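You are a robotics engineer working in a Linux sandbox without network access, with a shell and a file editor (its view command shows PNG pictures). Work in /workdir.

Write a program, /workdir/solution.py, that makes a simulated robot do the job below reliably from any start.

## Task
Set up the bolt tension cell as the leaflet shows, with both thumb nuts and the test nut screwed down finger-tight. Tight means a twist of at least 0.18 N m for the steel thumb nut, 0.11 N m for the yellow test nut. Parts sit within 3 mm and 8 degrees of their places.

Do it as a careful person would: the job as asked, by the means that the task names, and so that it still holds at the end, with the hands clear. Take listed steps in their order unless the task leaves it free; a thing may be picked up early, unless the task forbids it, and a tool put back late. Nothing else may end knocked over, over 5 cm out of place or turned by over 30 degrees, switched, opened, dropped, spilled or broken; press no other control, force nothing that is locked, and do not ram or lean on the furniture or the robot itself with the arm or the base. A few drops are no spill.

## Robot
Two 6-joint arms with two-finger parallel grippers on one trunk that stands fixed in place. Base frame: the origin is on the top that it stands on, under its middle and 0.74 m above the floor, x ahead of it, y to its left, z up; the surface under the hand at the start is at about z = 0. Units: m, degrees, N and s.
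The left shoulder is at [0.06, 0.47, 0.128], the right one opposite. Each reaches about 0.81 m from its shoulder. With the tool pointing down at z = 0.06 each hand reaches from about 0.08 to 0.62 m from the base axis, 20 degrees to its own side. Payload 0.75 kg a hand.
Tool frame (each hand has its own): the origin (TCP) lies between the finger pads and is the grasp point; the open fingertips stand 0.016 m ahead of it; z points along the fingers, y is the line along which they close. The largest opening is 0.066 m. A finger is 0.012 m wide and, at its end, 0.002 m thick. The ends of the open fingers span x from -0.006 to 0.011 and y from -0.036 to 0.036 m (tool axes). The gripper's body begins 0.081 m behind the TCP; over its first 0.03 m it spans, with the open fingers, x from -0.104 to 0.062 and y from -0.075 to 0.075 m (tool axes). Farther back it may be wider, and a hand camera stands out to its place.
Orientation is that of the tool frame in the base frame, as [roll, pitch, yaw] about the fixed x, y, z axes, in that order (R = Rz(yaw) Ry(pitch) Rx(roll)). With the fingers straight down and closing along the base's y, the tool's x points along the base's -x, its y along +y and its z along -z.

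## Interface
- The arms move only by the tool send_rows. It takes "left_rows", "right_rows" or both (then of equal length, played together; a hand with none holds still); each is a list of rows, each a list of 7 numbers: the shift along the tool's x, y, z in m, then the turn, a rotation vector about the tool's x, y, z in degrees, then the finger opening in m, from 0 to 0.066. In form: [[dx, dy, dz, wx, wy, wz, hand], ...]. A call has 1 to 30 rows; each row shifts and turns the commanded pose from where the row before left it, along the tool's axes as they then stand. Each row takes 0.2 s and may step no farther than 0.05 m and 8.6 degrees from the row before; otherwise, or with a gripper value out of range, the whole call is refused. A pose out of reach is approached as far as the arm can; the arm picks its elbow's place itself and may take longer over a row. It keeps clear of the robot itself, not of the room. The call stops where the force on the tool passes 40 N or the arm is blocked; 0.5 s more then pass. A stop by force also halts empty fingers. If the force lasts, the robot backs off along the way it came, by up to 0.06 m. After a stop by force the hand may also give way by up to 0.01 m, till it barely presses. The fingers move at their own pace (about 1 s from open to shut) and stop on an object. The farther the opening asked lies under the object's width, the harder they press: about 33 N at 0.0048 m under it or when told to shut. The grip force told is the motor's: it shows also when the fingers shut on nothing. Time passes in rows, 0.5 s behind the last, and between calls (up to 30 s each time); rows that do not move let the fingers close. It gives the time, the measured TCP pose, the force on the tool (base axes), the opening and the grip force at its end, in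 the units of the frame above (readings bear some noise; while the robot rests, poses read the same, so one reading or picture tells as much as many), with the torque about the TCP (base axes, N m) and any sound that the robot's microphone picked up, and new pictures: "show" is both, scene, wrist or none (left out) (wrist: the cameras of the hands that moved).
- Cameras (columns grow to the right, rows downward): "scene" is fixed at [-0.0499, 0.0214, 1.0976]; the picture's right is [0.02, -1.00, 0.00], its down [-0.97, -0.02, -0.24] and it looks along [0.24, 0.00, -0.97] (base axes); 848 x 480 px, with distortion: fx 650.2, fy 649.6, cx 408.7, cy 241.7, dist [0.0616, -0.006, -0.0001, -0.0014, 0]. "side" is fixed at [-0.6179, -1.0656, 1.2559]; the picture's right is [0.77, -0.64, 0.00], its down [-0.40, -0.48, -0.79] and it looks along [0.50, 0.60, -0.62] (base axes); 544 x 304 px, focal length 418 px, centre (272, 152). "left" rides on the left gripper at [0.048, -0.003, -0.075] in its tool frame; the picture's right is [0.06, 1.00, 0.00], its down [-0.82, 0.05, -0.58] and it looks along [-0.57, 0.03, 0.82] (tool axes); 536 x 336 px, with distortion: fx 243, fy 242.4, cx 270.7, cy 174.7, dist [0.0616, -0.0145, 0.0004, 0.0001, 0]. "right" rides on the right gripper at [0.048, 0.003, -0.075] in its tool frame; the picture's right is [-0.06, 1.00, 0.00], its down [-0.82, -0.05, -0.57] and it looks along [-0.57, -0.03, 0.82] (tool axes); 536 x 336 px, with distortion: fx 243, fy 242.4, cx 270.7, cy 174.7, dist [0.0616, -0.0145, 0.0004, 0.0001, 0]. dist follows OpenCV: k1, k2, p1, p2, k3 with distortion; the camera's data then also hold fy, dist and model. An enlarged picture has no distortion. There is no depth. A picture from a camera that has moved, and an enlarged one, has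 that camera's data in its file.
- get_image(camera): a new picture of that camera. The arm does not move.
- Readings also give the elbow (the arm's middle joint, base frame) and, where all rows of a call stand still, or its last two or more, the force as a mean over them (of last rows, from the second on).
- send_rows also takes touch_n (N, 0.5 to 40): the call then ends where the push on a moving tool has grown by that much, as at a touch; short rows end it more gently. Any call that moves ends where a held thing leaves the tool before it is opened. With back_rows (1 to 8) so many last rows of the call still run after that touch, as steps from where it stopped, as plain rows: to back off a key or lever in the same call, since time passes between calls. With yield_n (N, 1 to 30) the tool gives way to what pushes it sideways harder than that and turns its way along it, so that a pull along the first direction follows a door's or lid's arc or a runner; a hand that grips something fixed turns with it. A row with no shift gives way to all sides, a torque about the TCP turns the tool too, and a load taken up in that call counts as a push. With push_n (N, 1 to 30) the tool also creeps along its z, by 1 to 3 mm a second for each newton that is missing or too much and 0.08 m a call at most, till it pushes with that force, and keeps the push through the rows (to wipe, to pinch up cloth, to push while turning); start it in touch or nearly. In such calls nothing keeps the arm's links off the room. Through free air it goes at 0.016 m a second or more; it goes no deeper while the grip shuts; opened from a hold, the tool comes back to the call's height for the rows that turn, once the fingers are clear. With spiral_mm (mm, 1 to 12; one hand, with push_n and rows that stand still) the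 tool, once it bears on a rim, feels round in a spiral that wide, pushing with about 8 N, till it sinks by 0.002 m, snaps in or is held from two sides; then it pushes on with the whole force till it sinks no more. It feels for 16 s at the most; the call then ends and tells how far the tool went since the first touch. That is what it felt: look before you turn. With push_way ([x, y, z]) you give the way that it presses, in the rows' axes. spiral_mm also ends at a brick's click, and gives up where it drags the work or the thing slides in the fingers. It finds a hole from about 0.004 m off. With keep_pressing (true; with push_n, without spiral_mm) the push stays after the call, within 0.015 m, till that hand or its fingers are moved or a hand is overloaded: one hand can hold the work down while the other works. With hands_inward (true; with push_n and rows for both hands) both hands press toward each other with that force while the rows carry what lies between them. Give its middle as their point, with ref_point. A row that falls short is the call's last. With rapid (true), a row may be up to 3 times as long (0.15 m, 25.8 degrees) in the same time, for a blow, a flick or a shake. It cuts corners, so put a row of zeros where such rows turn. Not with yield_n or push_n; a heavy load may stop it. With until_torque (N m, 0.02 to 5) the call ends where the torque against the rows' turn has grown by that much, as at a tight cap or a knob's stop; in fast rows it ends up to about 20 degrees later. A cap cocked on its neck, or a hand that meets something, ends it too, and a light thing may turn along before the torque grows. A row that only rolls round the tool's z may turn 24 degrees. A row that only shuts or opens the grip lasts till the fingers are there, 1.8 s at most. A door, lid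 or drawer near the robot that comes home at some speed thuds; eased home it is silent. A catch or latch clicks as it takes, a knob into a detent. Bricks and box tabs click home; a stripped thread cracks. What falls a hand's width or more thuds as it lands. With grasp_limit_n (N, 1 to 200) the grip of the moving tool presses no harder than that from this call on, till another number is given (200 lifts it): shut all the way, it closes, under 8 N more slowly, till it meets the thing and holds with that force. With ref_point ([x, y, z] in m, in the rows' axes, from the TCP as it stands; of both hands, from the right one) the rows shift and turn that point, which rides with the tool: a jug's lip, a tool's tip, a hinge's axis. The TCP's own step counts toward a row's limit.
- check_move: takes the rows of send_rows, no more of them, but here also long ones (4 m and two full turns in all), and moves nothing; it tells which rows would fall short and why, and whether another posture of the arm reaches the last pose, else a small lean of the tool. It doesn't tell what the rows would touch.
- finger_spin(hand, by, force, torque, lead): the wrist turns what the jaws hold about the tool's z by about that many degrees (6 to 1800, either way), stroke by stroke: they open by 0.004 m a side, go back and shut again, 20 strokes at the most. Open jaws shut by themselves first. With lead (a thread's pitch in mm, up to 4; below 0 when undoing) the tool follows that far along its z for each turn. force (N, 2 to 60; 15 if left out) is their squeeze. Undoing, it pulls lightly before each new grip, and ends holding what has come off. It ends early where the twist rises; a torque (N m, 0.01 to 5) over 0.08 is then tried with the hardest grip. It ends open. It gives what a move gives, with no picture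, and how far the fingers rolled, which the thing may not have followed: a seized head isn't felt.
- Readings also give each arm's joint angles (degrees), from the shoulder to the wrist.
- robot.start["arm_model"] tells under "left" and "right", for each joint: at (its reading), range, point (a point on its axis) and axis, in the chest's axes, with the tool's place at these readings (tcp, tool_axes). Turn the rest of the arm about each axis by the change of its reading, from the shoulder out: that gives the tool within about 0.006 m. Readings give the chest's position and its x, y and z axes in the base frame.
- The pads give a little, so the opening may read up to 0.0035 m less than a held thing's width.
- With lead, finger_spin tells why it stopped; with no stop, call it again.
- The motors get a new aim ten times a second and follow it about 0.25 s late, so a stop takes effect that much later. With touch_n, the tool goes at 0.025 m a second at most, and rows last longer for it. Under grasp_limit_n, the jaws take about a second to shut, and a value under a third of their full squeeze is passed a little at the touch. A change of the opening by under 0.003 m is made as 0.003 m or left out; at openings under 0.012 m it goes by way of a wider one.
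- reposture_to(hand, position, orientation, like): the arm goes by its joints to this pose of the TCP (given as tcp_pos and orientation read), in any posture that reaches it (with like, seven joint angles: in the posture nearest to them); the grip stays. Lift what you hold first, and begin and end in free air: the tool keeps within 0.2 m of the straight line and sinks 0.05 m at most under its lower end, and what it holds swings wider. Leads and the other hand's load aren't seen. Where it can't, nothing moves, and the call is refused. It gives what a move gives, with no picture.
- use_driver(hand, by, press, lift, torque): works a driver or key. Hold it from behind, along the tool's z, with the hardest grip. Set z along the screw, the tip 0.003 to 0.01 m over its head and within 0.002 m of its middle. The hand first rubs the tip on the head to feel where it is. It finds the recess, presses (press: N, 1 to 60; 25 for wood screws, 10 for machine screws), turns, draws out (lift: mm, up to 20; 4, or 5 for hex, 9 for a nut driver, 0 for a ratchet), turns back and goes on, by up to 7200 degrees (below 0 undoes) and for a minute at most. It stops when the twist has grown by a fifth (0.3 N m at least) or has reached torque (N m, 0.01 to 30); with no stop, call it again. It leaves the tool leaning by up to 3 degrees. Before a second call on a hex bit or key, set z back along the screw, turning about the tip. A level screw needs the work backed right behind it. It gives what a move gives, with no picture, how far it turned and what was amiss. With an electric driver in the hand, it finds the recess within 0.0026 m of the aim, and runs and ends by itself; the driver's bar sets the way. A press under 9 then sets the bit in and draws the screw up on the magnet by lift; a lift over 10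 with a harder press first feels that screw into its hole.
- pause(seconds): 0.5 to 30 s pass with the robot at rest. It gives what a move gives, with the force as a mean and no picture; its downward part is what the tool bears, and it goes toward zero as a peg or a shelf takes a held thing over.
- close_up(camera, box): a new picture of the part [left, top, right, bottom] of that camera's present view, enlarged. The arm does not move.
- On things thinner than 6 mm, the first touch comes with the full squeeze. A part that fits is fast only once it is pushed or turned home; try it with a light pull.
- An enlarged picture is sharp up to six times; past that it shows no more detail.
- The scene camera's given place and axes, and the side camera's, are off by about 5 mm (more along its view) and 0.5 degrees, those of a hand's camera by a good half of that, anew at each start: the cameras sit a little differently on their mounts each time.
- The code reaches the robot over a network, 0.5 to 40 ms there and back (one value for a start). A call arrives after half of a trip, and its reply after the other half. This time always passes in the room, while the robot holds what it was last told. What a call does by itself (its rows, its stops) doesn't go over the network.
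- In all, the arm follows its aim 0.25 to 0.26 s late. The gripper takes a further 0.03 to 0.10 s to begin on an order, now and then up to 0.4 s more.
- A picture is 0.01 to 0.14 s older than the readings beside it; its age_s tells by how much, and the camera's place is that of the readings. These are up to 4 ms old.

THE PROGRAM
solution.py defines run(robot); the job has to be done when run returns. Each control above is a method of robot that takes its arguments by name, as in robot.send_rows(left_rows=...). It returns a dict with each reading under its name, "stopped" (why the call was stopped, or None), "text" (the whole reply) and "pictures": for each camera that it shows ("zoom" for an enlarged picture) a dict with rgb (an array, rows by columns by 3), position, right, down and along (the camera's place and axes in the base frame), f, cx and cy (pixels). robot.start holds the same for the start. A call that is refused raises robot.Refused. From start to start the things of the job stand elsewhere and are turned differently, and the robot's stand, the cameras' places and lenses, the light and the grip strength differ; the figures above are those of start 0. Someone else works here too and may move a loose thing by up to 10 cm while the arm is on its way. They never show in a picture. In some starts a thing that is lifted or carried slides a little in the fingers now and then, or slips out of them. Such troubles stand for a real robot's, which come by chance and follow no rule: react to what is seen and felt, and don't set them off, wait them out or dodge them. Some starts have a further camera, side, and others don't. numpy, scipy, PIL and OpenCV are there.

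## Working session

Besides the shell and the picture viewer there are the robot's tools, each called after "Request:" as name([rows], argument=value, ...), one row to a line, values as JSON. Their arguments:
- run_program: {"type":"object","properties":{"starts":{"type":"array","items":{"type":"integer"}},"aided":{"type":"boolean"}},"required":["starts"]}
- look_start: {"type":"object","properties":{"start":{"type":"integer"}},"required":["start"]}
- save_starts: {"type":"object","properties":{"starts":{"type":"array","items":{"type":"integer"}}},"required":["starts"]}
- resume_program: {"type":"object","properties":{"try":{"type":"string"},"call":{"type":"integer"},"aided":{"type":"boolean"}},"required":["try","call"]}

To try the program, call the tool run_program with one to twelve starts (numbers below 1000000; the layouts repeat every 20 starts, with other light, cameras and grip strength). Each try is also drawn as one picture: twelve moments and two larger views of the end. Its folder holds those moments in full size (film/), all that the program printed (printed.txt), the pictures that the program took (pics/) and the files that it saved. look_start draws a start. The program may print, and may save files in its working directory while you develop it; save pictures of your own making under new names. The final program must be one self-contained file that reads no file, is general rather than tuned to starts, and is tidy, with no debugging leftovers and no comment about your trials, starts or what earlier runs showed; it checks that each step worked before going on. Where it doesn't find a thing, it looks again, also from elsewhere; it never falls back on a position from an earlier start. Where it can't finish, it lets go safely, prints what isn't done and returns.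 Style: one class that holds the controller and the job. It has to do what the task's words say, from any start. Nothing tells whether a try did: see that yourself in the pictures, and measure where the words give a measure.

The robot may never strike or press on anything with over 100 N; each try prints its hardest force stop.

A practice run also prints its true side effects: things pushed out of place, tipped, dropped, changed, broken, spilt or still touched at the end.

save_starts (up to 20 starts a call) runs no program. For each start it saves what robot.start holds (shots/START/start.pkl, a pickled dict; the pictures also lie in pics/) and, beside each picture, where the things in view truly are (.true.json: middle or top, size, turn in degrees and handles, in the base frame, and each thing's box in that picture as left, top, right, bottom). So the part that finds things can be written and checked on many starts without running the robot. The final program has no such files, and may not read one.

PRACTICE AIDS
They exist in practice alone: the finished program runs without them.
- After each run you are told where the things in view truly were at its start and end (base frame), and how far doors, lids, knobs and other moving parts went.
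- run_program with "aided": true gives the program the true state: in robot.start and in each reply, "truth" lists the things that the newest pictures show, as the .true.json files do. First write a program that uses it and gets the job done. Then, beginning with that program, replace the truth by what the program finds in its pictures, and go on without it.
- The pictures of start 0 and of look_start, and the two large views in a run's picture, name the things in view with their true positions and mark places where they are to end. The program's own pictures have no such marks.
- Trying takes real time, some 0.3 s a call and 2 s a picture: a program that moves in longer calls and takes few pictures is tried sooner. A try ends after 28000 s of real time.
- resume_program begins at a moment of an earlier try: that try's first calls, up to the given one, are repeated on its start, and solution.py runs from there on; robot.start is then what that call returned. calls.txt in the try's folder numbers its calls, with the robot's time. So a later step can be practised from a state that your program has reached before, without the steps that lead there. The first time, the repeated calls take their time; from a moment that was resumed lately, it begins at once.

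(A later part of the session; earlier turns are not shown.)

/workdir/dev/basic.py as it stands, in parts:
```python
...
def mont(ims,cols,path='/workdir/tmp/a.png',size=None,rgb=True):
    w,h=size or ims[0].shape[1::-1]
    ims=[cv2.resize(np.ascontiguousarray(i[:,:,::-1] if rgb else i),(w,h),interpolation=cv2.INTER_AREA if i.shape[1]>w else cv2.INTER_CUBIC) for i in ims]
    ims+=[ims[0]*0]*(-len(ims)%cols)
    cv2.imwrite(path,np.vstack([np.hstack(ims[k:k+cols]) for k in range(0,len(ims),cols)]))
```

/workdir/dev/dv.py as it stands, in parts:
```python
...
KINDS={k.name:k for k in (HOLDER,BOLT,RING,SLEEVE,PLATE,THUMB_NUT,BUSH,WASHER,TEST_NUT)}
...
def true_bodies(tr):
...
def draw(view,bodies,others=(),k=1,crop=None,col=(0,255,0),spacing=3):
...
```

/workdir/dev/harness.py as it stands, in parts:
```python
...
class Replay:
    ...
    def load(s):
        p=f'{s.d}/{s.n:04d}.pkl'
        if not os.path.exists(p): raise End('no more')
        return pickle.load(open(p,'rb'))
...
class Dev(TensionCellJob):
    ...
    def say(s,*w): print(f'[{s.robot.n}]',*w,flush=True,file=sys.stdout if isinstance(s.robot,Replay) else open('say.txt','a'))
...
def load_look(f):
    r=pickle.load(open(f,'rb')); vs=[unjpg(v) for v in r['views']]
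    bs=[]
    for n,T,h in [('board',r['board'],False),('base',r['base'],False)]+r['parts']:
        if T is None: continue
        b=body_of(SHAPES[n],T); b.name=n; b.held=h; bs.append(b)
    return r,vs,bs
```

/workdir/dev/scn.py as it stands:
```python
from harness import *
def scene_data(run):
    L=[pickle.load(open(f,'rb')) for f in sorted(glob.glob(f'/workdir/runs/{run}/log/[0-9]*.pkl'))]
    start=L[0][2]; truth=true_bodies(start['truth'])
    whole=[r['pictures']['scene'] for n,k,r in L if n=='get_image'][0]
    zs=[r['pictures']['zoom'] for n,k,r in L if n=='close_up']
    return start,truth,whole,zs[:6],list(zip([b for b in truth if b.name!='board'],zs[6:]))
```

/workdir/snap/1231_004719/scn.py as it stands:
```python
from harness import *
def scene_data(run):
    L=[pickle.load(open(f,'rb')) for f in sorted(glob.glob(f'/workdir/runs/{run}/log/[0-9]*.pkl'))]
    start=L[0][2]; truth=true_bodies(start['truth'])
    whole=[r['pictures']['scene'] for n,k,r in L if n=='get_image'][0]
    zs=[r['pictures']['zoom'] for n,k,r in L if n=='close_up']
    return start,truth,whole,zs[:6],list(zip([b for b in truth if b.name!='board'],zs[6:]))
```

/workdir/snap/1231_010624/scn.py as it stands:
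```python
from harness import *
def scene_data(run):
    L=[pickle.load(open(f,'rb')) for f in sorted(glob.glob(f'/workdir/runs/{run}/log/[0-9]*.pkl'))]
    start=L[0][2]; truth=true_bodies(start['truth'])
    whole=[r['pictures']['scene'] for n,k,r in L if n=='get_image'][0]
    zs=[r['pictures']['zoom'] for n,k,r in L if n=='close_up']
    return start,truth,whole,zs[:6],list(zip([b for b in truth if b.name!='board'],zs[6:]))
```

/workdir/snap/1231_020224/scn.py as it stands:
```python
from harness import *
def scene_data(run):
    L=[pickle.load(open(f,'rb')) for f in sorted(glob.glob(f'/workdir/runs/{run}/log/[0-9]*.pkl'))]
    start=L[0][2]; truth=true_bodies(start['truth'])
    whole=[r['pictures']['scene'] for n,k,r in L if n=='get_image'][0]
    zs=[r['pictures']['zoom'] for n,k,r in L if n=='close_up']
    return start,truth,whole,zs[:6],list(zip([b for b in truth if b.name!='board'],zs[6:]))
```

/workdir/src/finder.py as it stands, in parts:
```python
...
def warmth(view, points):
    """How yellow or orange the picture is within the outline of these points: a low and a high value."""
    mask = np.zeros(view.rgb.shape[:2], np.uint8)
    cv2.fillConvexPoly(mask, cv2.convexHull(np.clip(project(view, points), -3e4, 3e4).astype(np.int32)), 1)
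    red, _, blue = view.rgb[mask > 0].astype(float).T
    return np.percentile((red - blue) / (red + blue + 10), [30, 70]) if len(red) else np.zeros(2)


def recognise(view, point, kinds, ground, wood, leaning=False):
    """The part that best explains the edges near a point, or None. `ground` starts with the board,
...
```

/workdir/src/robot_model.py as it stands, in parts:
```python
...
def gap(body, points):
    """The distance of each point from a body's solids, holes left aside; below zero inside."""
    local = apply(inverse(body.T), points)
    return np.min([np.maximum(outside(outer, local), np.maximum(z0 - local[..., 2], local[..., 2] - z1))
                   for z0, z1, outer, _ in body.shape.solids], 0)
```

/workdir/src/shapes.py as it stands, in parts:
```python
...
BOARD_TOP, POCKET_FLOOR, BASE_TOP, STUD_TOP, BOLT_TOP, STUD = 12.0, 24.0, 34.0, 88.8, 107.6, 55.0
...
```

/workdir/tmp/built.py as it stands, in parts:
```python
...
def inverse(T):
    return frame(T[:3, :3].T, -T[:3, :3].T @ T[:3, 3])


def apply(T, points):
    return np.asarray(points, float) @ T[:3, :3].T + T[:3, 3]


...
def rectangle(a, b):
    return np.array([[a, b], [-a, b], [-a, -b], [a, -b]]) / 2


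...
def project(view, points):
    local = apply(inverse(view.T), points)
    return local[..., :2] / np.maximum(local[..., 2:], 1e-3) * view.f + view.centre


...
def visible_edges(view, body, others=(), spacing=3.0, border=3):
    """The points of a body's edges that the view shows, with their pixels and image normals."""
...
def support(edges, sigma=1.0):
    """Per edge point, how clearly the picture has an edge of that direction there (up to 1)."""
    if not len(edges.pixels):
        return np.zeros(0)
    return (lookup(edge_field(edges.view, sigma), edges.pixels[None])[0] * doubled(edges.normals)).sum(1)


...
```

View /workdir/tmp/a.png

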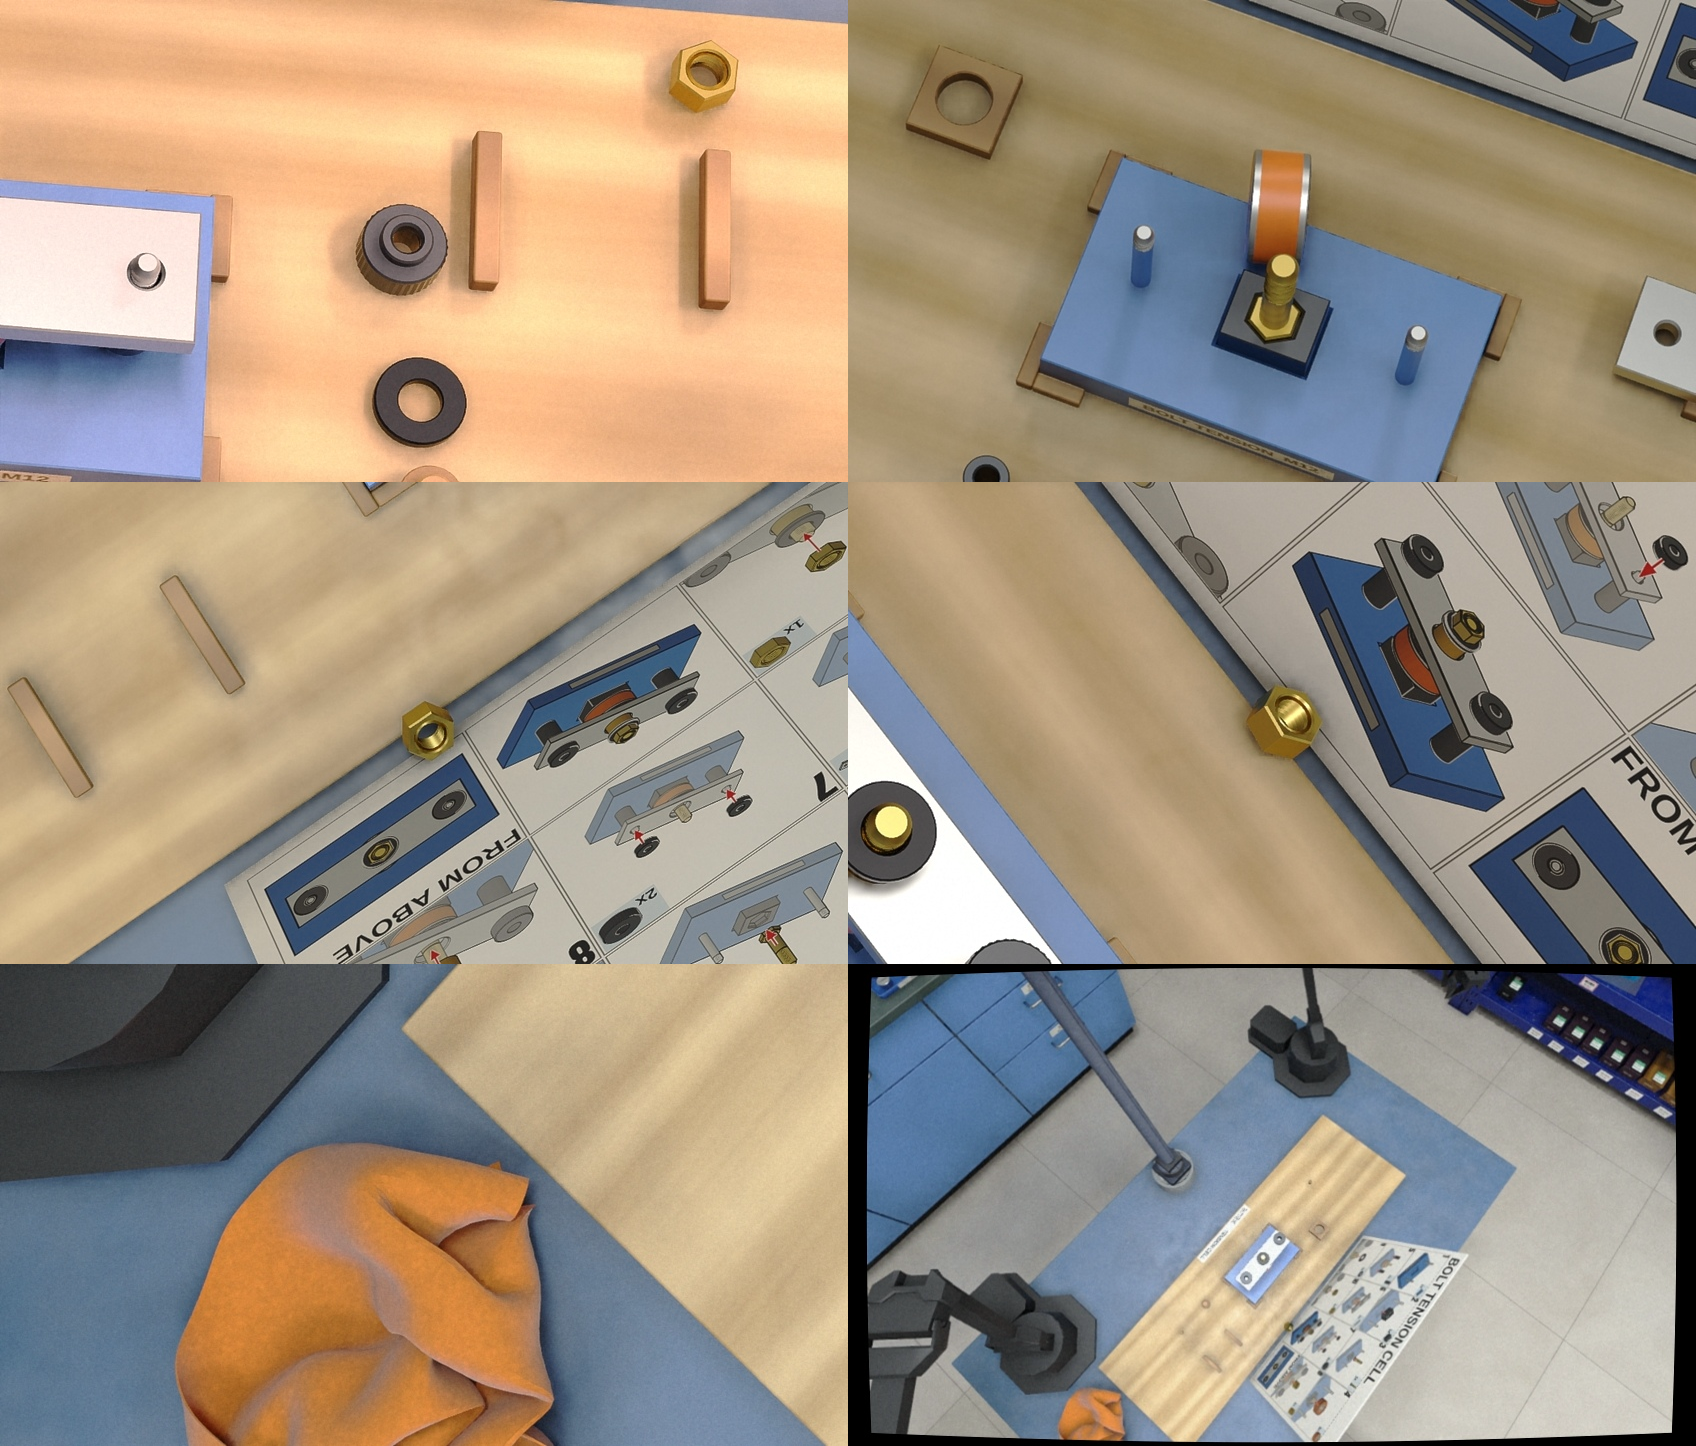

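```bash
cd /workdir && cat runs/021_start89/printed.txt; grep -v -E 'blob|still|creep|  look' runs/021_start89/say.txt | awk '{k=substr($1,2,length($1)-2)+0; if (k>=295 && k<=1060) print}' | cut -c1-190 | head -90
```

```text
sleeve: dropped on purpose
thumb nut: the thumb nut is not where it was expected
thumb nut: the left hand did not get a proper grip
thumb nut: the thumb nut is not where it was expected
thumb nut: the thumb nut cannot be taken where it seems to be
thumb nut: the thumb nut cannot be taken where it seems to be
thumb nut: the thumb nut cannot be taken where it seems to be
thumb nut: dropped on purpose
bush: dropped on purpose
test nut: dropped on purpose
The cell is built and its three nuts are tight.
[309]  found thumb nut [438.4  264.6   25.05] 90 0.59
[309] plan sleeve direct left 0.46 [-56.96  14.2  102.27  -0.    63.53 -72.07] [-54.49  17.62  97.08   0.    65.29  -9.2 ] [302.94 129.11  52.5 ]
[312]   inspect sleeve 0.77 [ 0.01  0.01 -0.05  0.    0.01  0.  ]
[315]   inspect sleeve 0.76 [ 0.02  0.01 -0.06 -0.01  0.03  0.  ]
[317]  grasp miss [ 0.34 -0.56 -0.36  0.03 -0.07 -0.73]
[318]  width 16.8 18
[321]   held 0.71 [-0.38  0.07 -0.19 -0.09 -0.04 -0.  ]
[324]   held 0.81 [-0.01  0.01 -0.03  0.01 -0.14  0.  ]
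[327]   held 0.82 [ 0.06 -0.03 -0.01 -0.02  0.1   0.  ]
[328]   dipped [-0.87  0.66 -1.24  0.33  0.07 -0.12]
[329]   pressed [-0.47  0.34 -2.81  0.33  0.07 -0.11] [0.6, -0.4, 1.6]
[330]   pressed [-0.29  0.24 -0.65  0.13 -0.01 -0.05] [0.0, 0.9, 13.0]
[335]   inspect sleeve 0.66 [ -0.03   0.01   0.08  -0.13   0.11 -29.96]
[335]   resting 0.66 [-0.    0.01  0.18 -0.02 -0.22 29.96]
[335]  released sleeve [-55.15  -0.26  52.49  -0.03   0.06  29.95]
[335] == checkpoint sleeve t 389.8 cpu 140
[335] plan sleeve direct right 0.31 [ 42.28   2.43 124.36   0.07  43.21  -0.34] [63.91 34.74 69.36 -0.8  65.93  4.46] [302.38  19.12  52.5 ]
[339]   inspect sleeve 0.89 [-0.02 -0.01  0.05 -0.   -0.01  0.  ]
[342]   inspect sleeve 0.87 [-0.01 -0.01  0.02  0.   -0.01  0.  ]
[344]  grasp miss [-0.84 -0.04 -0.77 -0.27  0.58 -0.53]
[345]  width 17.1 18
[348]   held 0.82 [ 0.3  -0.06  0.13  0.12 -0.04 -0.08]
[351]   held 0.76 [-0.07  0.01  0.14 -0.03  0.07  0.02]
[354]   held 0.74 [ 0.04  0.02 -0.04 -0.06 -0.02  0.04]
[355]   dipped [ 0.52 -0.31 -2.62 -0.07  0.18 -0.06]
[356]   pressed [ 0.6  -0.51 -0.82 -0.15 -0.13 -0.  ] [-0.6, 0.5, -0.8]
[357]   pressed [-0.13 -0.   -0.28  0.05  0.22 -0.04] [-0.4, -0.2, 9.0]
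[362]   inspect sleeve 0.77 [-0.   -0.    0.01 -0.   -0.    0.01]
[362]   resting 0.77 [-0.07 -0.14  0.39  0.05 -0.13  0.27]
[362]  released sleeve [ 54.68  -0.53  52.48  -0.03   0.19 105.24]
[362] == checkpoint plate t 436.5 cpu 146
[362] plan plate direct right 1.41 [ 42.66  19.   104.83  21.06  44.25 -60.79] [ 62.89  39.12  59.87   9.94  63.36 -29.9 ] [302.66  74.11  76.  ]
[365]   inspect plate 0.78 [ 0.   -0.03  0.03 -0.01 -0.02 -0.01]
[368]   inspect plate 0.75 [-0.   -0.01  0.02  0.    0.08 -0.  ]
[370]  grasp miss [ 0.26  0.38  0.27  0.33 -0.14 -0.94]
[371]  width 40.0 40
[374]   held 0.82 [ 0.19 -0.05  0.25 -0.08 -0.18  0.5 ]
[377]   held 0.82 [-0.02  0.01  0.03  0.33  0.02 -0.08]
[380]   held 0.75 [ 0.09 -0.02 -0.02  0.07  0.02  0.01]
[384]   held 0.79 [-0.04 -0.    0.01  0.35 -0.05 -0.11]
[385]   dipped [ 0.04 -1.23 -2.09 -0.42 -0.8   0.17]
[386]   pressed [ 0.06 -1.04 -4.35 -0.5  -0.33  0.23] [0.8, 1.6, -2.5]
[387]   pressed [ 0.39  0.24  0.06 -0.11 -0.36  0.33] [1.1, -0.5, 9.4]
[392]   inspect plate 0.78 [-0. -0. -0.  0.  0.  0.]
[392]   resting 0.78 [-0.   -0.15  0.21 -0.11  0.22  0.  ]
[392]  released plate [ -0.36   0.07  75.93   0.02  -0.01 179.92]
[392] == checkpoint thumb nut t 478.4 cpu 154
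[392] plan thumb nut direct left 0.01 [ -5.8   -9.19 141.27   0.    47.92   9.78] [-54.52  15.16  94.39  -0.    70.45   5.77] [302.94 129.11  88.55]
[397]   inspect thumb nut 0.74 [-0.   -0.01  0.02 -0.09 -0.05 -0.  ]
[400]   inspect thumb nut 0.71 [-0.01 -0.    0.03 -0.03  0.02 -0.  ]
[401]  grasp miss [-0.35  0.03  0.34  0.24 -0.06  0.25]
[402]  width 24.6 26
[405]   held 0.73 [-0.08  0.02  0.26 -0.41 -0.42 -0.01]
[409]   held 0.6 [ 0.04  0.08  0.37  0.02  1.52 -0.06]
[412]   held 0.63 [-0.31 -0.04  0.31  0.61 -1.18  0.01]
[415]   twisted 296 of 296 False 0.01
[421]   inspect thumb nut 0.64 [-0.04 -0.05 -0.13 -2.16  0.18 89.9 ]
[421]  released thumb nut [-54.81  -0.09  94.26   1.14  -0.29   0.08]
[421] == checkpoint thumb nut t 530.1 cpu 159
[421] plan thumb nut move left 4.53 [ -41.86   11.71  129.67   86.63   27.99 -118.21] [-83.91  18.05 119.41  73.33  36.62  66.33] [227.51  44.49  23.55]
[425]   inspect thumb nut 0.19 [  2.04  -3.7    2.25   0.91 -14.74  -3.18]
[425] !! recover  None
[425] == checkpoint recover t 544.9 cpu 163
[430] board [305.26  71.99   0.  ] (0.7311096044663253, 682)
[512]  found thumb nut [437.85 183.96  25.05] 90 0.56
[512] plan thumb nut move left 6.05 [-48.39  18.59 111.42  48.24  34.94  95.01] [ -87.37   20.23  123.24   91.13   43.63 -133.41] [227.51  44.49  23.55]
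[516]   inspect thumb nut 0.55 [ 0.45 -1.26 -3.61  0.    0.67  0.22]
[519]   inspect thumb nut 0.46 [ 0.    0.01  0.06 -0.01 -0.06  0.01]
[522]  grasp miss [ 1.1  -0.34 -0.12  0.2  -0.1   0.35]
[523]  width 0.0 26
[523] !! recover  None
[523] == checkpoint recover t 617.4 cpu 203
[529] board [305.6   71.48   0.  ] (0.7313906852923583, 682)
[612]  found thumb nut [437.87 186.84  25.05] 90 0.56
[612] plan thumb nut move left 5.52 [ -51.16   19.26  116.87   72.88   35.1  -110.5 ] [-83.91  18.05 119.41  73.33  36.62  66.33] [227.51  44.49  23.55]
[615]   inspect thumb nut 0.1 [-1.46  1.59 -0.08 -0.08  3.06 -1.36]
[615] !! recover  None
[615] == checkpoint recover t 678.1 cpu 241
[620] board [305.42  71.81   0.  ] (0.7303255083797702, 682)
[702]  found thumb nut [440.75  90.02  13.05] 90 0.54
[702] !! recover  None
[702] == checkpoint recover t 688.6 cpu 279
[703] board [305.06  71.78   0.  ] (0.7298574483750949, 682)
[785]  found thumb nut [437.76 162.51  25.05] 90 0.56
[785] !! recover  None
[785] == checkpoint recover t 688.6 cpu 320
[786] board [305.64  72.01   0.  ] (0.7313362290229178, 682)
[868]  found thumb nut [442.01 123.37  13.05] 90 0.56
[868] !! recover  None
[868] == checkpoint recover t 688.6 cpu 353
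```

```bash
cd /workdir && grep -v -E 'blob|still|creep|  look' runs/021_start89/say.txt | awk '{k=substr($1,2,length($1)-2)+0; if ((k>=200 && k<=309) || (k>=868 && k<=1060)) print}' | cut -c1-190 | head -70; grep -E 'found thumb' runs/021_start89/say.txt | head -4; cat > tmp/t11.py <<'E'
from harness import *
ims=[]
run='021_start89'
for n,k in ((425,0),(516,0),(516,1),(519,1),(615,0),(615,1)):
    r,vs,bs=load_look(f'runs/{run}/log/look_{n:04d}.pkl'); ims.append(draw(vs[k],bs))
mont(ims,3)
E
./py tmp/t11.py
```

```text
[200]   pressed [ 0.46 -0.28 -0.62  0.2  -0.13 -0.14] [-0.3, 0.3, 13.6]
[205]   inspect ring 0.82 [ -0.01   0.01   0.03  -0.02   0.66 -59.51]
[205]   resting 0.81 [-0.03  0.01  0.25 -0.4  -0.43 60.32]
[205]  released ring [ 0.2   0.75 59.    0.05  0.14 60.67]
[205] == checkpoint sleeve t 283.8 cpu 101
[205] plan sleeve direct left 0.01 [-65.38  10.55 112.48  -0.    56.97   9.58] [-54.54  17.63  97.08  -0.    65.29   5.75] [302.94 129.11  52.5 ]
[208]   inspect sleeve 0.83 [ 0.   -0.01 -0.06  0.03  0.03 -0.01]
[211]   inspect sleeve 0.81 [ 0.   -0.01 -0.03  0.01  0.    0.  ]
[214]  grasp miss [ 0.64  0.43  0.97 -0.12 -0.08  0.21]
[215]  width 16.8 18
[218]   held 0.77 [ 0.73  0.08 -0.19 -0.03  0.06 -0.  ]
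[219] ## DROP sleeve [275.1  133.52 117.24] 7 12
[222] !! recover  None
[222] == checkpoint recover t 306.2 cpu 104
[227]   in the cell 0.03 [303.48 128.59 107.09]
[229] board [303.79  73.78   0.  ] (0.7616429628453816, 682)
[238]  found sleeve [276.56 134.45  52.5 ] 0 0.87
[309]  found thumb nut [438.4  264.6   25.05] 90 0.59
[309] plan sleeve direct left 0.46 [-56.96  14.2  102.27  -0.    63.53 -72.07] [-54.49  17.62  97.08   0.    65.29  -9.2 ] [302.94 129.11  52.5 ]
[868]  found thumb nut [442.01 123.37  13.05] 90 0.56
[868] !! recover  None
[868] == checkpoint recover t 688.6 cpu 353
[869] board [305.46  71.46   0.  ] (0.728721254987539, 682)
[951]  found thumb nut [158.48 -89.53  13.05] 90 0.5
[951] plan thumb nut move right 15.56 [ 93.89  19.96 112.13 -42.14  58.56 -60.21] [ 87.44  20.1  123.48 -91.19  43.67 133.57] [227.05 -45.5   23.55]
[955]   inspect thumb nut 0.62 [-0.    0.   -0.01  0.05  0.01 -0.01]
[958]   inspect thumb nut 0.65 [ 0.01  0.02 -0.11 -0.58  0.03 -0.  ]
[962]  grasp miss [-1.1  -0.69 -0.34 -0.23 -0.19  0.3 ]
[963]  width 24.9 26
[966]   held 0.65 [ 1.19  0.15 -2.07  0.08  1.84 -0.5 ]
[971]   held 0.72 [-1.11 -0.22  2.42 -0.13 -2.08  0.74]
[978]   inspect thumb nut 0.77 [ -0.17   0.7  -10.66   2.23  -1.47   0.02]
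[978]   resting 0.77 [ 0.5   0.27 -0.28  0.22 -0.26 -0.29]
[978]  released thumb nut [119.94 -75.67  19.55  -0.01  -0.07 -60.06]
[978]  found thumb nut [226.38 -45.44  19.55] 0 0.5
[978] plan thumb nut direct right 0.69 [68.59 26.91 90.05  0.02 63.1  38.93] [63.64 42.32 49.23  0.   88.44 18.93] [302.38  19.12  88.55]
[981]   inspect thumb nut 0.8 [-0.04 -0.03  0.14 -0.09 -0.02 -0.01]
[984]   inspect thumb nut 0.73 [-0.05 -0.04  0.13 -0.18  0.01 -0.03]
[990]  grasp miss [ 0.06  0.19 -0.63  0.18 -0.16  0.37]
[991]  width 24.9 26
[994]   held 0.7 [ 0.02 -0.07 -0.21  0.45 -0.08  0.01]
[995] ## DROP thumb nut [244.07 -31.7   78.17] 10 51
[998] !! recover  None
[998] == checkpoint recover t 913.9 cpu 392
[1003] board [305.28  71.75   0.  ] (0.730717616226418, 682)
[1007]  found thumb nut [243.95 -32.04  19.55] 0 0.8
[1007] plan thumb nut direct right 1.4 [ 67.22  30.17  84.42   0.    65.41 -23.07] [ 63.64  42.32  49.23   0.    88.44 -11.07] [302.38  19.12  88.55]
[1011]   inspect thumb nut 0.7 [-0.   -0.03  0.07  0.04  0.04  0.01]
[1014]   inspect thumb nut 0.71 [-0.   -0.02  0.03 -0.03  0.05 -0.  ]
[1020]  grasp miss [0.28 0.56 0.55 0.31 0.03 1.63]
[1021]  width 24.6 26
[1024]   held 0.73 [-0.04 -0.04  0.47 -0.2  -0.31 -0.  ]
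[1028]   held 0.67 [ 0.02  0.01 -0.13  0.1  -0.1  -0.01]
[1031]   held 0.67 [ 0.07  0.01 -0.09 -0.05  0.24 -0.01]
[1034]   twisted 295 of 295 False 0.06
[1040]   inspect thumb nut 0.76 [-0.03  0.52  0.55  2.5  -2.29 78.14]
[1040]  released thumb nut [54.31 -0.22 95.09 -0.42  2.69 -0.22]
[1040] == checkpoint bush t 978.1 cpu 400
[1040] plan bush direct left 0.0 [-11.07  10.67 113.45   0.    55.88   1.52] [-58.5   23.87  80.95  -0.    75.18   1.79] [302.66  74.11  82.  ]
[1044]   inspect bush 0.82 [ 0.01 -0.   -0.05  0.01  0.02  0.  ]
[1047]   inspect bush 0.83 [-0.    0.   -0.    0.01  0.   -0.01]
[1049]  grasp miss [-0.03  0.16  0.42  0.02  0.2   0.11]
[1050]  width 20.7 22
[1053]   held 0.78 [ 0.19  0.09 -0.22  0.18 -0.31  0.01]
[1054] ## DROP bush [302.82  75.06 144.74] 24 25
[1057] !! recover  None
[1057] == checkpoint recover t 1010.3 cpu 402
[6]  found thumb nut [292.31 446.42  19.55] 0 0.77
[85]  found thumb nut [438.06 184.65  25.05] 90 0.56
[309]  found thumb nut [438.4  264.6   25.05] 90 0.59
[512]  found thumb nut [437.85 183.96  25.05] 90 0.56
```

View /workdir/tmp/a.png

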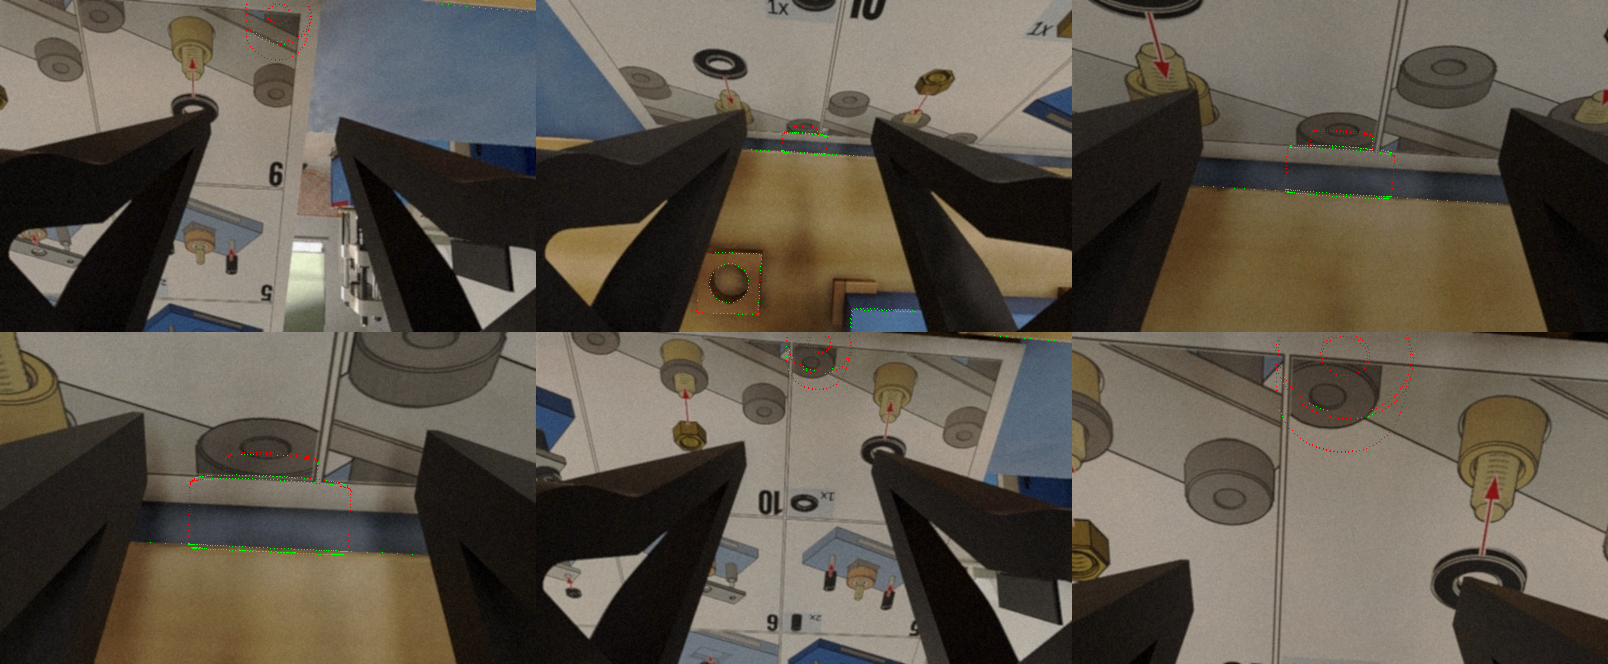

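```bash
cd /workdir && cat tmp/t6.py; echo; cat tmp/t7.py; grep blob runs/021_start89/say.txt | head -100 | grep -v None; ls runs | tr '\n' ' '; nproc; free -g
```

```text
from scn import *
from finder import *
import sys
def setup(whole):
    v=make_view(whole); T=search_board(v)
    board=body_of(BOARD,T,spread(8,8,0,0,0,1.5))
    fit([v],[board],None,(4,2.5))
    cam=body_of(None,v.T,spread(5,5,8,.5,.5,.5))
    both=body_of(shape(vars(BOARD),vars(BASE)),board.T,spread(30,30,0,0,0,3))
    fit([v],[both],cam,(3,1.8,1.1,.8))
    return v,body_of(BOARD,both.T),body_of(BASE,both.T)
if __name__=='__main__':
  ims=[]
  for st in map(int,sys.argv[1:]):
    start,truth,whole,tiles,zs=scene_data(f'016_start{st}')
    v,board,base=setup(whole)
    leaf=body_of(LEAFLET,board.T@LEAFLET_ON_BOARD,spread(8,20,0,2,0,1.5,board.T)); fit([v],[leaf],None,(10,6,3,1.5))
    print(st,'leaf',difference(leaf.T,leaf.prior)*K,agreement([v],[leaf]))
    tb=[b for b in truth if b.name=='board'][0]; fix=board.T@inverse(tb.T)
    wood=np.mean(warmth(v,apply(board.T,np.c_[rectangle(700,200),[12]*4])))
    for b,z in zs:
        if b.name=='base': continue
        t0=time.time()
        zv=make_view(z); zv.T=v.T
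        p=back_project(v,project(v,apply(fix,b.T[:3,3])),12)+[4,-3,0]
        r=recognise(zv,p,list(KINDS.values()),[board,base],wood)
        if r is None: print('  ',b.name,'NONE'); ims.append(draw(zv,[],crop=(project(zv,p),80),k=1)); continue
        print('  ',b.name.ljust(10),'OK ' if r.kind.name==b.name else '!!!',r.kind.name.ljust(10),'match %.2f score %.2f tilt %3.0f'%(r.match,r.score,tilt(r.T)),(r.T[:3,3]-apply(fix,b.T[:3,3])),warmth(zv,apply(r.T,r.kind.hull))-wood,'%.1fs'%(time.time()-t0))
        ims.append(draw(zv,[r],crop=(project(zv,p),80),k=1))
  mont(ims,11)

from scn import *
from t6 import setup
import sys
class R: pass
for st in map(int,sys.argv[1:]):
    start,truth,whole,tiles,zs=scene_data(f'016_start{st}')
    r=Replay(f'016_start{st}'); j=Dev(r); j.say=lambda *a:None
    v,j.board,j.base=setup(whole); j.leaflet=body_of(LEAFLET,j.board.T@LEAFLET_ON_BOARD); j.furniture+=[j.board,j.base,j.leaflet]
    tb=[b for b in truth if b.name=='board'][0]; fix=j.board.T@inverse(tb.T)
    wood=np.mean(warmth(v,apply(j.board.T,np.c_[rectangle(700,200),[12]*4])))
    for b,z in zs:
        if b.name=='base': continue
        zv=make_view(z); zv.T=v.T
        p=back_project(v,project(v,apply(fix,b.T[:3,3])),12)+[4,-3,0]
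        q=recognise(zv,p,[KINDS[b.name]],[j.board,j.base],wood); j.remember(q)
    print('start',st,j.board.T[:2,3])
    for step in j.steps:
        part=max(j.loose(step.kind),key=lambda p:step.x*(inverse(j.base.T)@p.T)[0,3])
        for k in range(4):
            t0=time.time(); pl=j.plan_fitting(part,step); direct=pl is not None and pl.cost<25
            if not direct:
                try: pl=j.plan_move(part,step)
                except Trouble as e: print('   !!',e); break
            a=pl.arm
            if not direct or pl.cost>4 or tilt(part.T)>3: print('  ',part.kind.name.ljust(9),'direct' if direct else 'MOVE',a.side,'%.1f'%pl.cost,part.T[:3,3],round(tilt(part.T)),'->',pl.goal[:3,3],'tool tilt',round(180-tilt(pl.start@pl.grasp.T)),round(180-tilt(pl.goal@pl.grasp.T)),'gc %.1f'%pl.grasp.cost,'clr',[round(j.clearance(apply(T@pl.grasp.T,HAND_BODY),part)) for T in(pl.start,pl.goal)],'%.1fs'%(time.time()-t0))
            if direct: break
            part.T=standard_pose(part.kind,raised(pl.goal,-4))
        part.T=j.seat(step); part.fitted=True
[6]    blob [290.   447.95] False ('thumb nut', 0.77, np.float64(5.07), 0)
[7]    blob [ 314.   -239.97] False ('sleeve', 0.87, np.float64(5.24), 0)
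[8]    blob [160.02 -83.99] False ('thumb nut', 0.51, np.float64(2.85), 90)
[9]    blob [423.99 461.94] False ('thumb nut', 0.18, np.float64(-0.81), 90)
[10]    blob [ 212.01 -337.96] False ('test nut', 0.49, np.float64(1.42), 102)
[11]    blob [ 268.   -335.96] False ('bush', 0.35, np.float64(0.26), 100)
[12]    blob [186.01 463.94] False ('plate', 0.21, np.float64(-0.65), 0)
[13]    blob [347.99 -89.99] False ('plate', 0.89, np.float64(12.52), 0)
[14]    blob [258.01 -67.99] False ('washer', 0.9, np.float64(6.68), 0)
[15]    blob [ 381.99 -335.96] False ('test nut', 0.85, np.float64(5.31), 0)
[16]    blob [457.98   2.  ] False ('thumb nut', 0.65, np.float64(5.06), 90)
[17]    blob [413.99 403.95] False ('bush', 0.85, np.float64(5.75), 0)
[18]    blob [210.01 141.98] False ('sleeve', 0.81, np.float64(4.71), 0)
[19]    blob [208.01  83.99] False ('holder', 0.78, np.float64(6.61), 0)
[20]    blob [399.99 299.96] False ('ring', 0.91, np.float64(10.69), 0)
[21]    blob [ 419.99 -315.96] False ('thumb nut', 0.2, np.float64(-0.56), 90)
[22]    blob [186.01  -2.  ] False ('thumb nut', 0.22, np.float64(-1.04), 77)
[23]    blob [ 250.01 -361.96] False ('bolt', 0.21, np.float64(-0.32), 0)
[24]    blob [182.01 129.98] False ('thumb nut', 0.2, np.float64(-0.62), 90)
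[26]    blob [336.   143.98] False ('thumb nut', 0.26, np.float64(0.09), 90)
[27]    blob [178.01  53.99] False ('thumb nut', 0.08, np.float64(-1.69), 90)
[28]    blob [457.98 -81.99] False ('thumb nut', 0.7, np.float64(5.62), 90)
[29]    blob [338.   4.] False ('thumb nut', 0.21, np.float64(-0.41), 90)
[30]    blob [449.98 123.99] False ('thumb nut', 0.54, np.float64(3.24), 90)
[31]    blob [437.98 179.98] False ('thumb nut', 0.56, np.float64(3.44), 90)
[33]    blob [437.98  77.99] False ('thumb nut', 0.5, np.float64(2.78), 90)
[34]    blob [437.98 143.98] False ('thumb nut', 0.55, np.float64(3.3), 90)
[35]    blob [264.   143.98] False ('thumb nut', 0.12, np.float64(-1.59), 90)
[36]    blob [180.01 155.98] False ('thumb nut', 0.1, np.float64(-1.71), 90)
[37]    blob [437.98 267.97] False ('thumb nut', 0.59, np.float64(3.8), 90)
[38]    blob [435.98   8.  ] False ('thumb nut', 0.64, np.float64(4.92), 90)
[39]    blob [312.   469.94] False ('thumb nut', 0.04, np.float64(-2.46), 90)
[40]    blob [437.98 205.98] False ('thumb nut', 0.56, np.float64(3.45), 90)
[41]    blob [437.98 245.97] False ('thumb nut', 0.59, np.float64(3.82), 90)
[42]    blob [435.98 -22.  ] False ('thumb nut', 0.6, np.float64(3.76), 90)
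[44]    blob [ 316.   -381.95] False ('bolt', 0.21, np.float64(-0.38), 93)
[45]    blob [375.99 165.98] False ('bolt', 0.82, np.float64(4.74), 0)
[46]    blob [435.98 -69.99] False ('thumb nut', 0.54, np.float64(3.37), 90)
[47]    blob [ 435.98 -101.99] False ('thumb nut', 0.53, np.float64(3.09), 90)
[48]    blob [298.  18.] False ('thumb nut', 0.07, np.float64(-1.76), 90)
[50]    blob [294.    59.99] False ('thumb nut', 0.04, np.float64(-2.34), 90)
[51]    blob [290.    83.99] False ('thumb nut', 0.03, np.float64(-2.07), 0)
[53]    blob [ 166.02 -231.97] False ('thumb nut', 0.05, np.float64(-1.88), 90)
[55]    blob [310.    85.99] False ('thumb nut', 0.03, np.float64(-2.05), 0)
[56]    blob [357.99  71.99] False ('thumb nut', 0.1, np.float64(-1.61), 90)
[61]    blob [  94.02 -357.96] False ('thumb nut', 0.14, np.float64(-1.09), 0)
[63]    blob [ 166.02 -199.98] False ('thumb nut', 0.06, np.float64(-1.8), 90)
[69]    blob [168.02 333.96] False ('thumb nut', 0.05, np.float64(-2.16), 90)
[74]    blob [160.02 -83.99] True ('thumb nut', 0.48, np.float64(2.58), 90)
[75]    blob [423.99 461.94] True ('thumb nut', 0.19, np.float64(-0.61), 90)
[76]    blob [ 212.01 -337.96] True ('thumb nut', 0.28, np.float64(-0.4), 80)
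[78]    blob [186.01 463.94] True ('thumb nut', 0.16, np.float64(-0.87), 90)
[79]    blob [457.98   2.  ] True ('thumb nut', 0.67, np.float64(4.92), 90)
[80]    blob [ 419.99 -315.96] True ('thumb nut', 0.2, np.float64(-0.51), 90)
[81]    blob [186.01  -2.  ] True ('thumb nut', 0.37, np.float64(0.46), 14)
[83]    blob [182.01 129.98] True ('thumb nut', 0.2, np.float64(-0.69), 90)
[84]    blob [ 180.01 -311.96] True ('thumb nut', 0.04, np.float64(-2.34), 90)
[85]    blob [336.   143.98] True ('thumb nut', 0.24, np.float64(-0.08), 90)
[237]    blob [186.01  93.99] False ('thumb nut', 0.22, np.float64(-0.31), 180)
[238]    blob [272.   135.98] False ('sleeve', 0.87, np.float64(5.26), 0)
[240]    blob [202.01 141.98] False ('thumb nut', 0.09, np.float64(-1.57), 0)
[243]    blob [160.02 -81.99] False ('thumb nut', 0.51, np.float64(2.91), 90)
[244]    blob [423.99 461.94] False ('thumb nut', 0.28, np.float64(0.32), 90)
[247]    blob [184.01 463.94] False ('thumb nut', 0.16, np.float64(-0.92), 90)
[249]    blob [ 419.99 -315.96] False ('thumb nut', 0.23, np.float64(-0.21), 90)
[250]    blob [186.01  -2.  ] False ('thumb nut', 0.14, np.float64(-1.12), 90)
[252]    blob [ 178.01 -309.96] False ('thumb nut', 0.06, np.float64(-1.9), 90)
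[253]    blob [341.99   4.  ] False ('thumb nut', 0.2, np.float64(-0.6), 90)
[254]    blob [437.98 143.98] False ('thumb nut', 0.55, np.float64(3.33), 90)
[255]    blob [437.98 177.98] False ('thumb nut', 0.56, np.float64(3.49), 90)
[256]    blob [449.98 123.99] False ('thumb nut', 0.5, np.float64(2.76), 90)
002_start2 003_start2 004_start3 005_start12 005_start17 005_start3 006_start12 006_start17 006_start23 006_start3 007_start3 008_start12 008_start3 009_start14 009_start3 010_start3 011_start17 011_start3 012_start17 012_start3 013_start3 014_start3 015_start3 016_start20 016_start24 016_start26 016_start28 016_start29 016_start30 016_start33 016_start35 016_start38 016_start39 017_start41 017_start43 017_start44 017_start48 017_start49 017_start55 017_start57 017_start59 018_start57 019_start57 020_start60 020_start62 020_start65 020_start66 020_start69 020_start70 020_start71 020_start73 020_start78 020_start79 021_start80 021_start81 021_start82 021_start83 021_start84 021_start87 021_start88 021_start89 021_start95 021_start96 2
               total        used        free      shared  buff/cache   available
Mem:               3           0           3           0           0           3
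Swap:              0           0           0
```

```bash
cd /workdir && cat > tmp/t12.py <<'E'
"""collect recognise cases from logs"""
from harness import *
from finder import *
import re,json
out=[]
for run in sorted(os.listdir('runs')):
    if run[:3] not in ('020','021'): continue
    st=int(run.split('start')[1]); tr=true_bodies(json.load(open(glob.glob(f'shots/{st%20}/pics/*scene*.true.json')[0])))
    for f in glob.glob(f'shots/{st%20}/pics/*.true.json'):
        tr+=true_bodies(json.load(open(f)))
    tb=[b for b in tr if b.name=='board'][0]
    seen=[]; whole=None
    for line in open(f'runs/{run}/say.txt'):
        m=re.match(r'\[(\d+)\] board',line)
        if m: wn=int(m[1])
        m=re.match(r"\[(\d+)\]\s+blob \[\s*(\S+)\s+([-\d.]+)\s*\] (\w+) \('([\w ]+)', ([-\d.]+), np.float64\(([-\d.]+)\), (\d+)",line)
        if not m or float(m[6])<0.36: continue
        n=int(m[1]); p=np.array([float(m[2]),float(m[3]),12])
        if any(k==m[5] and l==m[4] and np.linalg.norm(q-p)<8 for k,l,q in seen): continue
        if not os.path.exists(f'runs/{run}/log/look_{n:04d}.pkl'): continue
        seen.append((m[5],m[4],p))
        out.append(dict(run=run,n=n,wn=wn,p=p,leaning=m[4]=='True',kind=m[5],match=float(m[6]),truth=[(b.name,(inverse(tb.T)@b.T)[:3,3]) for b in tr]))
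    print(run,len(out))
pickle.dump(out,open('tmp/cases.pkl','wb'))
E
./py tmp/t12.py
```

```text
Traceback (most recent call last):
  File "/workdir/tmp/t12.py", line 8, in <module>
    st=int(run.split('start')[1]); tr=true_bodies(json.load(open(glob.glob(f'shots/{st%20}/pics/*scene*.true.json')[0])))
                                      ~~~~~~~~~~~^^^^^^^^^^^^^^^^^^^^^^^^^^^^^^^^^^^^^^^^^^^^^^^^^^^^^^^^^^^^^^^^^^^^^^^^
  File "/workdir/dev/dv.py", line 13, in true_bodies
    if t['name'] not in NAMES: continue
       ~^^^^^^^^
TypeError: string indices must be integers, not 'str'
```

```bash
cd /workdir && head -c 300 shots/0/pics/*scene*.true.json; sed -i "s/true_bodies(json.load(open(glob.glob(f'shots\/{st%20}\/pics\/\*scene\*.true.json')\[0\])))/[]/; s/tr+=true_bodies(json.load(open(f)))/d=json.load(open(f)); tr+=true_bodies(next(v for v in d.values() if isinstance(v,list) and (not v or isinstance(v[0],dict))))/" tmp/t12.py && ./py tmp/t12.py
```

```text
{"time_s": 0.0, "things": [{"name": "bolt head holder", "centre": [0.168, 0.168, 0.019], "size": [0.036, 0.028, 0.024], "yaw": 2.0, "tilt": 29, "foot_top_z": [0.0, 0.038], "box": [314, 254, 334, 279]}, {"name": "yellow test bolt", "centre": [0.402, 0.067, 0.046], "size": [0.018, 0.021, 0.068], "yaw"020_start60 14
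020_start62 26
020_start65 39
020_start66 50
020_start69 117
020_start70 129
020_start71 140
020_start73 153
020_start78 167
020_start79 179
021_start80 202
021_start81 235
021_start82 253
021_start83 287
021_start84 309
021_start87 351
021_start88 386
021_start89 433
021_start95 464
021_start96 479
```

```bash
cd /workdir && cat > tmp/t13.py <<'E'
from harness import *
from finder import *
cases=pickle.load(open('tmp/cases.pkl','rb')); out=[]
W={}
for c in cases:
    run=c['run']
    r,vs,bs=load_look(f"runs/{run}/log/look_{c['n']:04d}.pkl")
    if len(vs)>1 or 'side' in r: continue
    if (run,c['wn']) not in W:
        whole=load_look(f"runs/{run}/log/look_{c['wn']:04d}.pkl")[1][0]
        W[run,c['wn']]=warmth(whole, apply(bs[0].T, np.c_[rectangle(700, 200), [BOARD_TOP] * 4])).mean()
    v=vs[0]
    q=recognise(v,c['p'],[KINDS[c['kind']]],bs,W[run,c['wn']],c['leaning'])
    if q is None: continue
    near=[b for b in bs if gap(b,c['p']+10*Z)<150]
    e=visible_edges(v,q,near); s=support(e)
    loc=(inverse(bs[0].T)@q.T)[:3,3]
    c.update(T=q.T,match=q.match,score=q.score,normals=e.normals,s=s,pixels=e.pixels,groups=e.groups,wood=W[run,c['wn']],
             true=any(n==c['kind'] and np.linalg.norm(t-loc)<14 for n,t in c['truth']),
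             im=draw(v,[q],near,crop=(project(v,q.T[:3,3]),70)))
    out.append(c)
pickle.dump(out,open('tmp/cases2.pkl','wb')); print(len(out),sum(c['true'] for c in out))
E
time ./py tmp/t13.py
cat > tmp/t14.py <<'E'
from harness import *
cs=pickle.load(open('tmp/cases2.pkl','rb'))
def worst(c):
    n,s=c['normals'],c['s']
    if len(s)<5: return 0
    N=n.T@n; M=(n*s[:,None]).T@n
    return np.linalg.eigvals(np.linalg.solve(N,M)).real.min()
for c in cs: c['w']=worst(c)
t=[c for c in cs if c['true']]; f=[c for c in cs if not c['true']]
print('true lowest',[(c['kind'],c['run'][-2:],round(c['match'],2),round(c['w'],2)) for c in sorted(t,key=lambda c:c['w'])[:20]])
f=sorted(f,key=lambda c:-c['w']-c['match'])
ims=[]
for c in f[:154]:
    im=c['im'].copy(); cv2.putText(im,f"{c['match']:.2f} {c['w']:.2f}",(2,12),0,0.45,(255,255,255),1); cv2.putText(im,f"{c['run'][-2:]} {c['kind']}",(2,135),0,0.45,(255,255,255),1); ims.append(im)
mont(ims,14)
E
./py tmp/t14.py
```

```text
477 228
true lowest [('bush', '65', 0.41, np.float64(0.4)), ('thumb nut', '89', 0.48, np.float64(0.43)), ('thumb nut', '89', 0.5, np.float64(0.43)), ('sleeve', '79', 0.64, np.float64(0.52)), ('sleeve', '88', 0.55, np.float64(0.53)), ('sleeve', '88', 0.56, np.float64(0.55)), ('sleeve', '88', 0.57, np.float64(0.56)), ('sleeve', '88', 0.58, np.float64(0.56)), ('sleeve', '88', 0.58, np.float64(0.58)), ('sleeve', '88', 0.59, np.float64(0.58)), ('holder', '60', 0.7, np.float64(0.59)), ('thumb nut', '83', 0.65, np.float64(0.6)), ('thumb nut', '69', 0.62, np.float64(0.62)), ('bolt', '71', 0.72, np.float64(0.62)), ('thumb nut', '96', 0.65, np.float64(0.63)), ('sleeve', '66', 0.72, np.float64(0.63)), ('test nut', '71', 0.66, np.float64(0.64)), ('bolt', '82', 0.71, np.float64(0.64)), ('bush', '81', 0.72, np.float64(0.65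)), ('holder', '73', 0.69, np.float64(0.65))]
real	4m16.133s
user	4m12.984s
sys	0m0.938s
```

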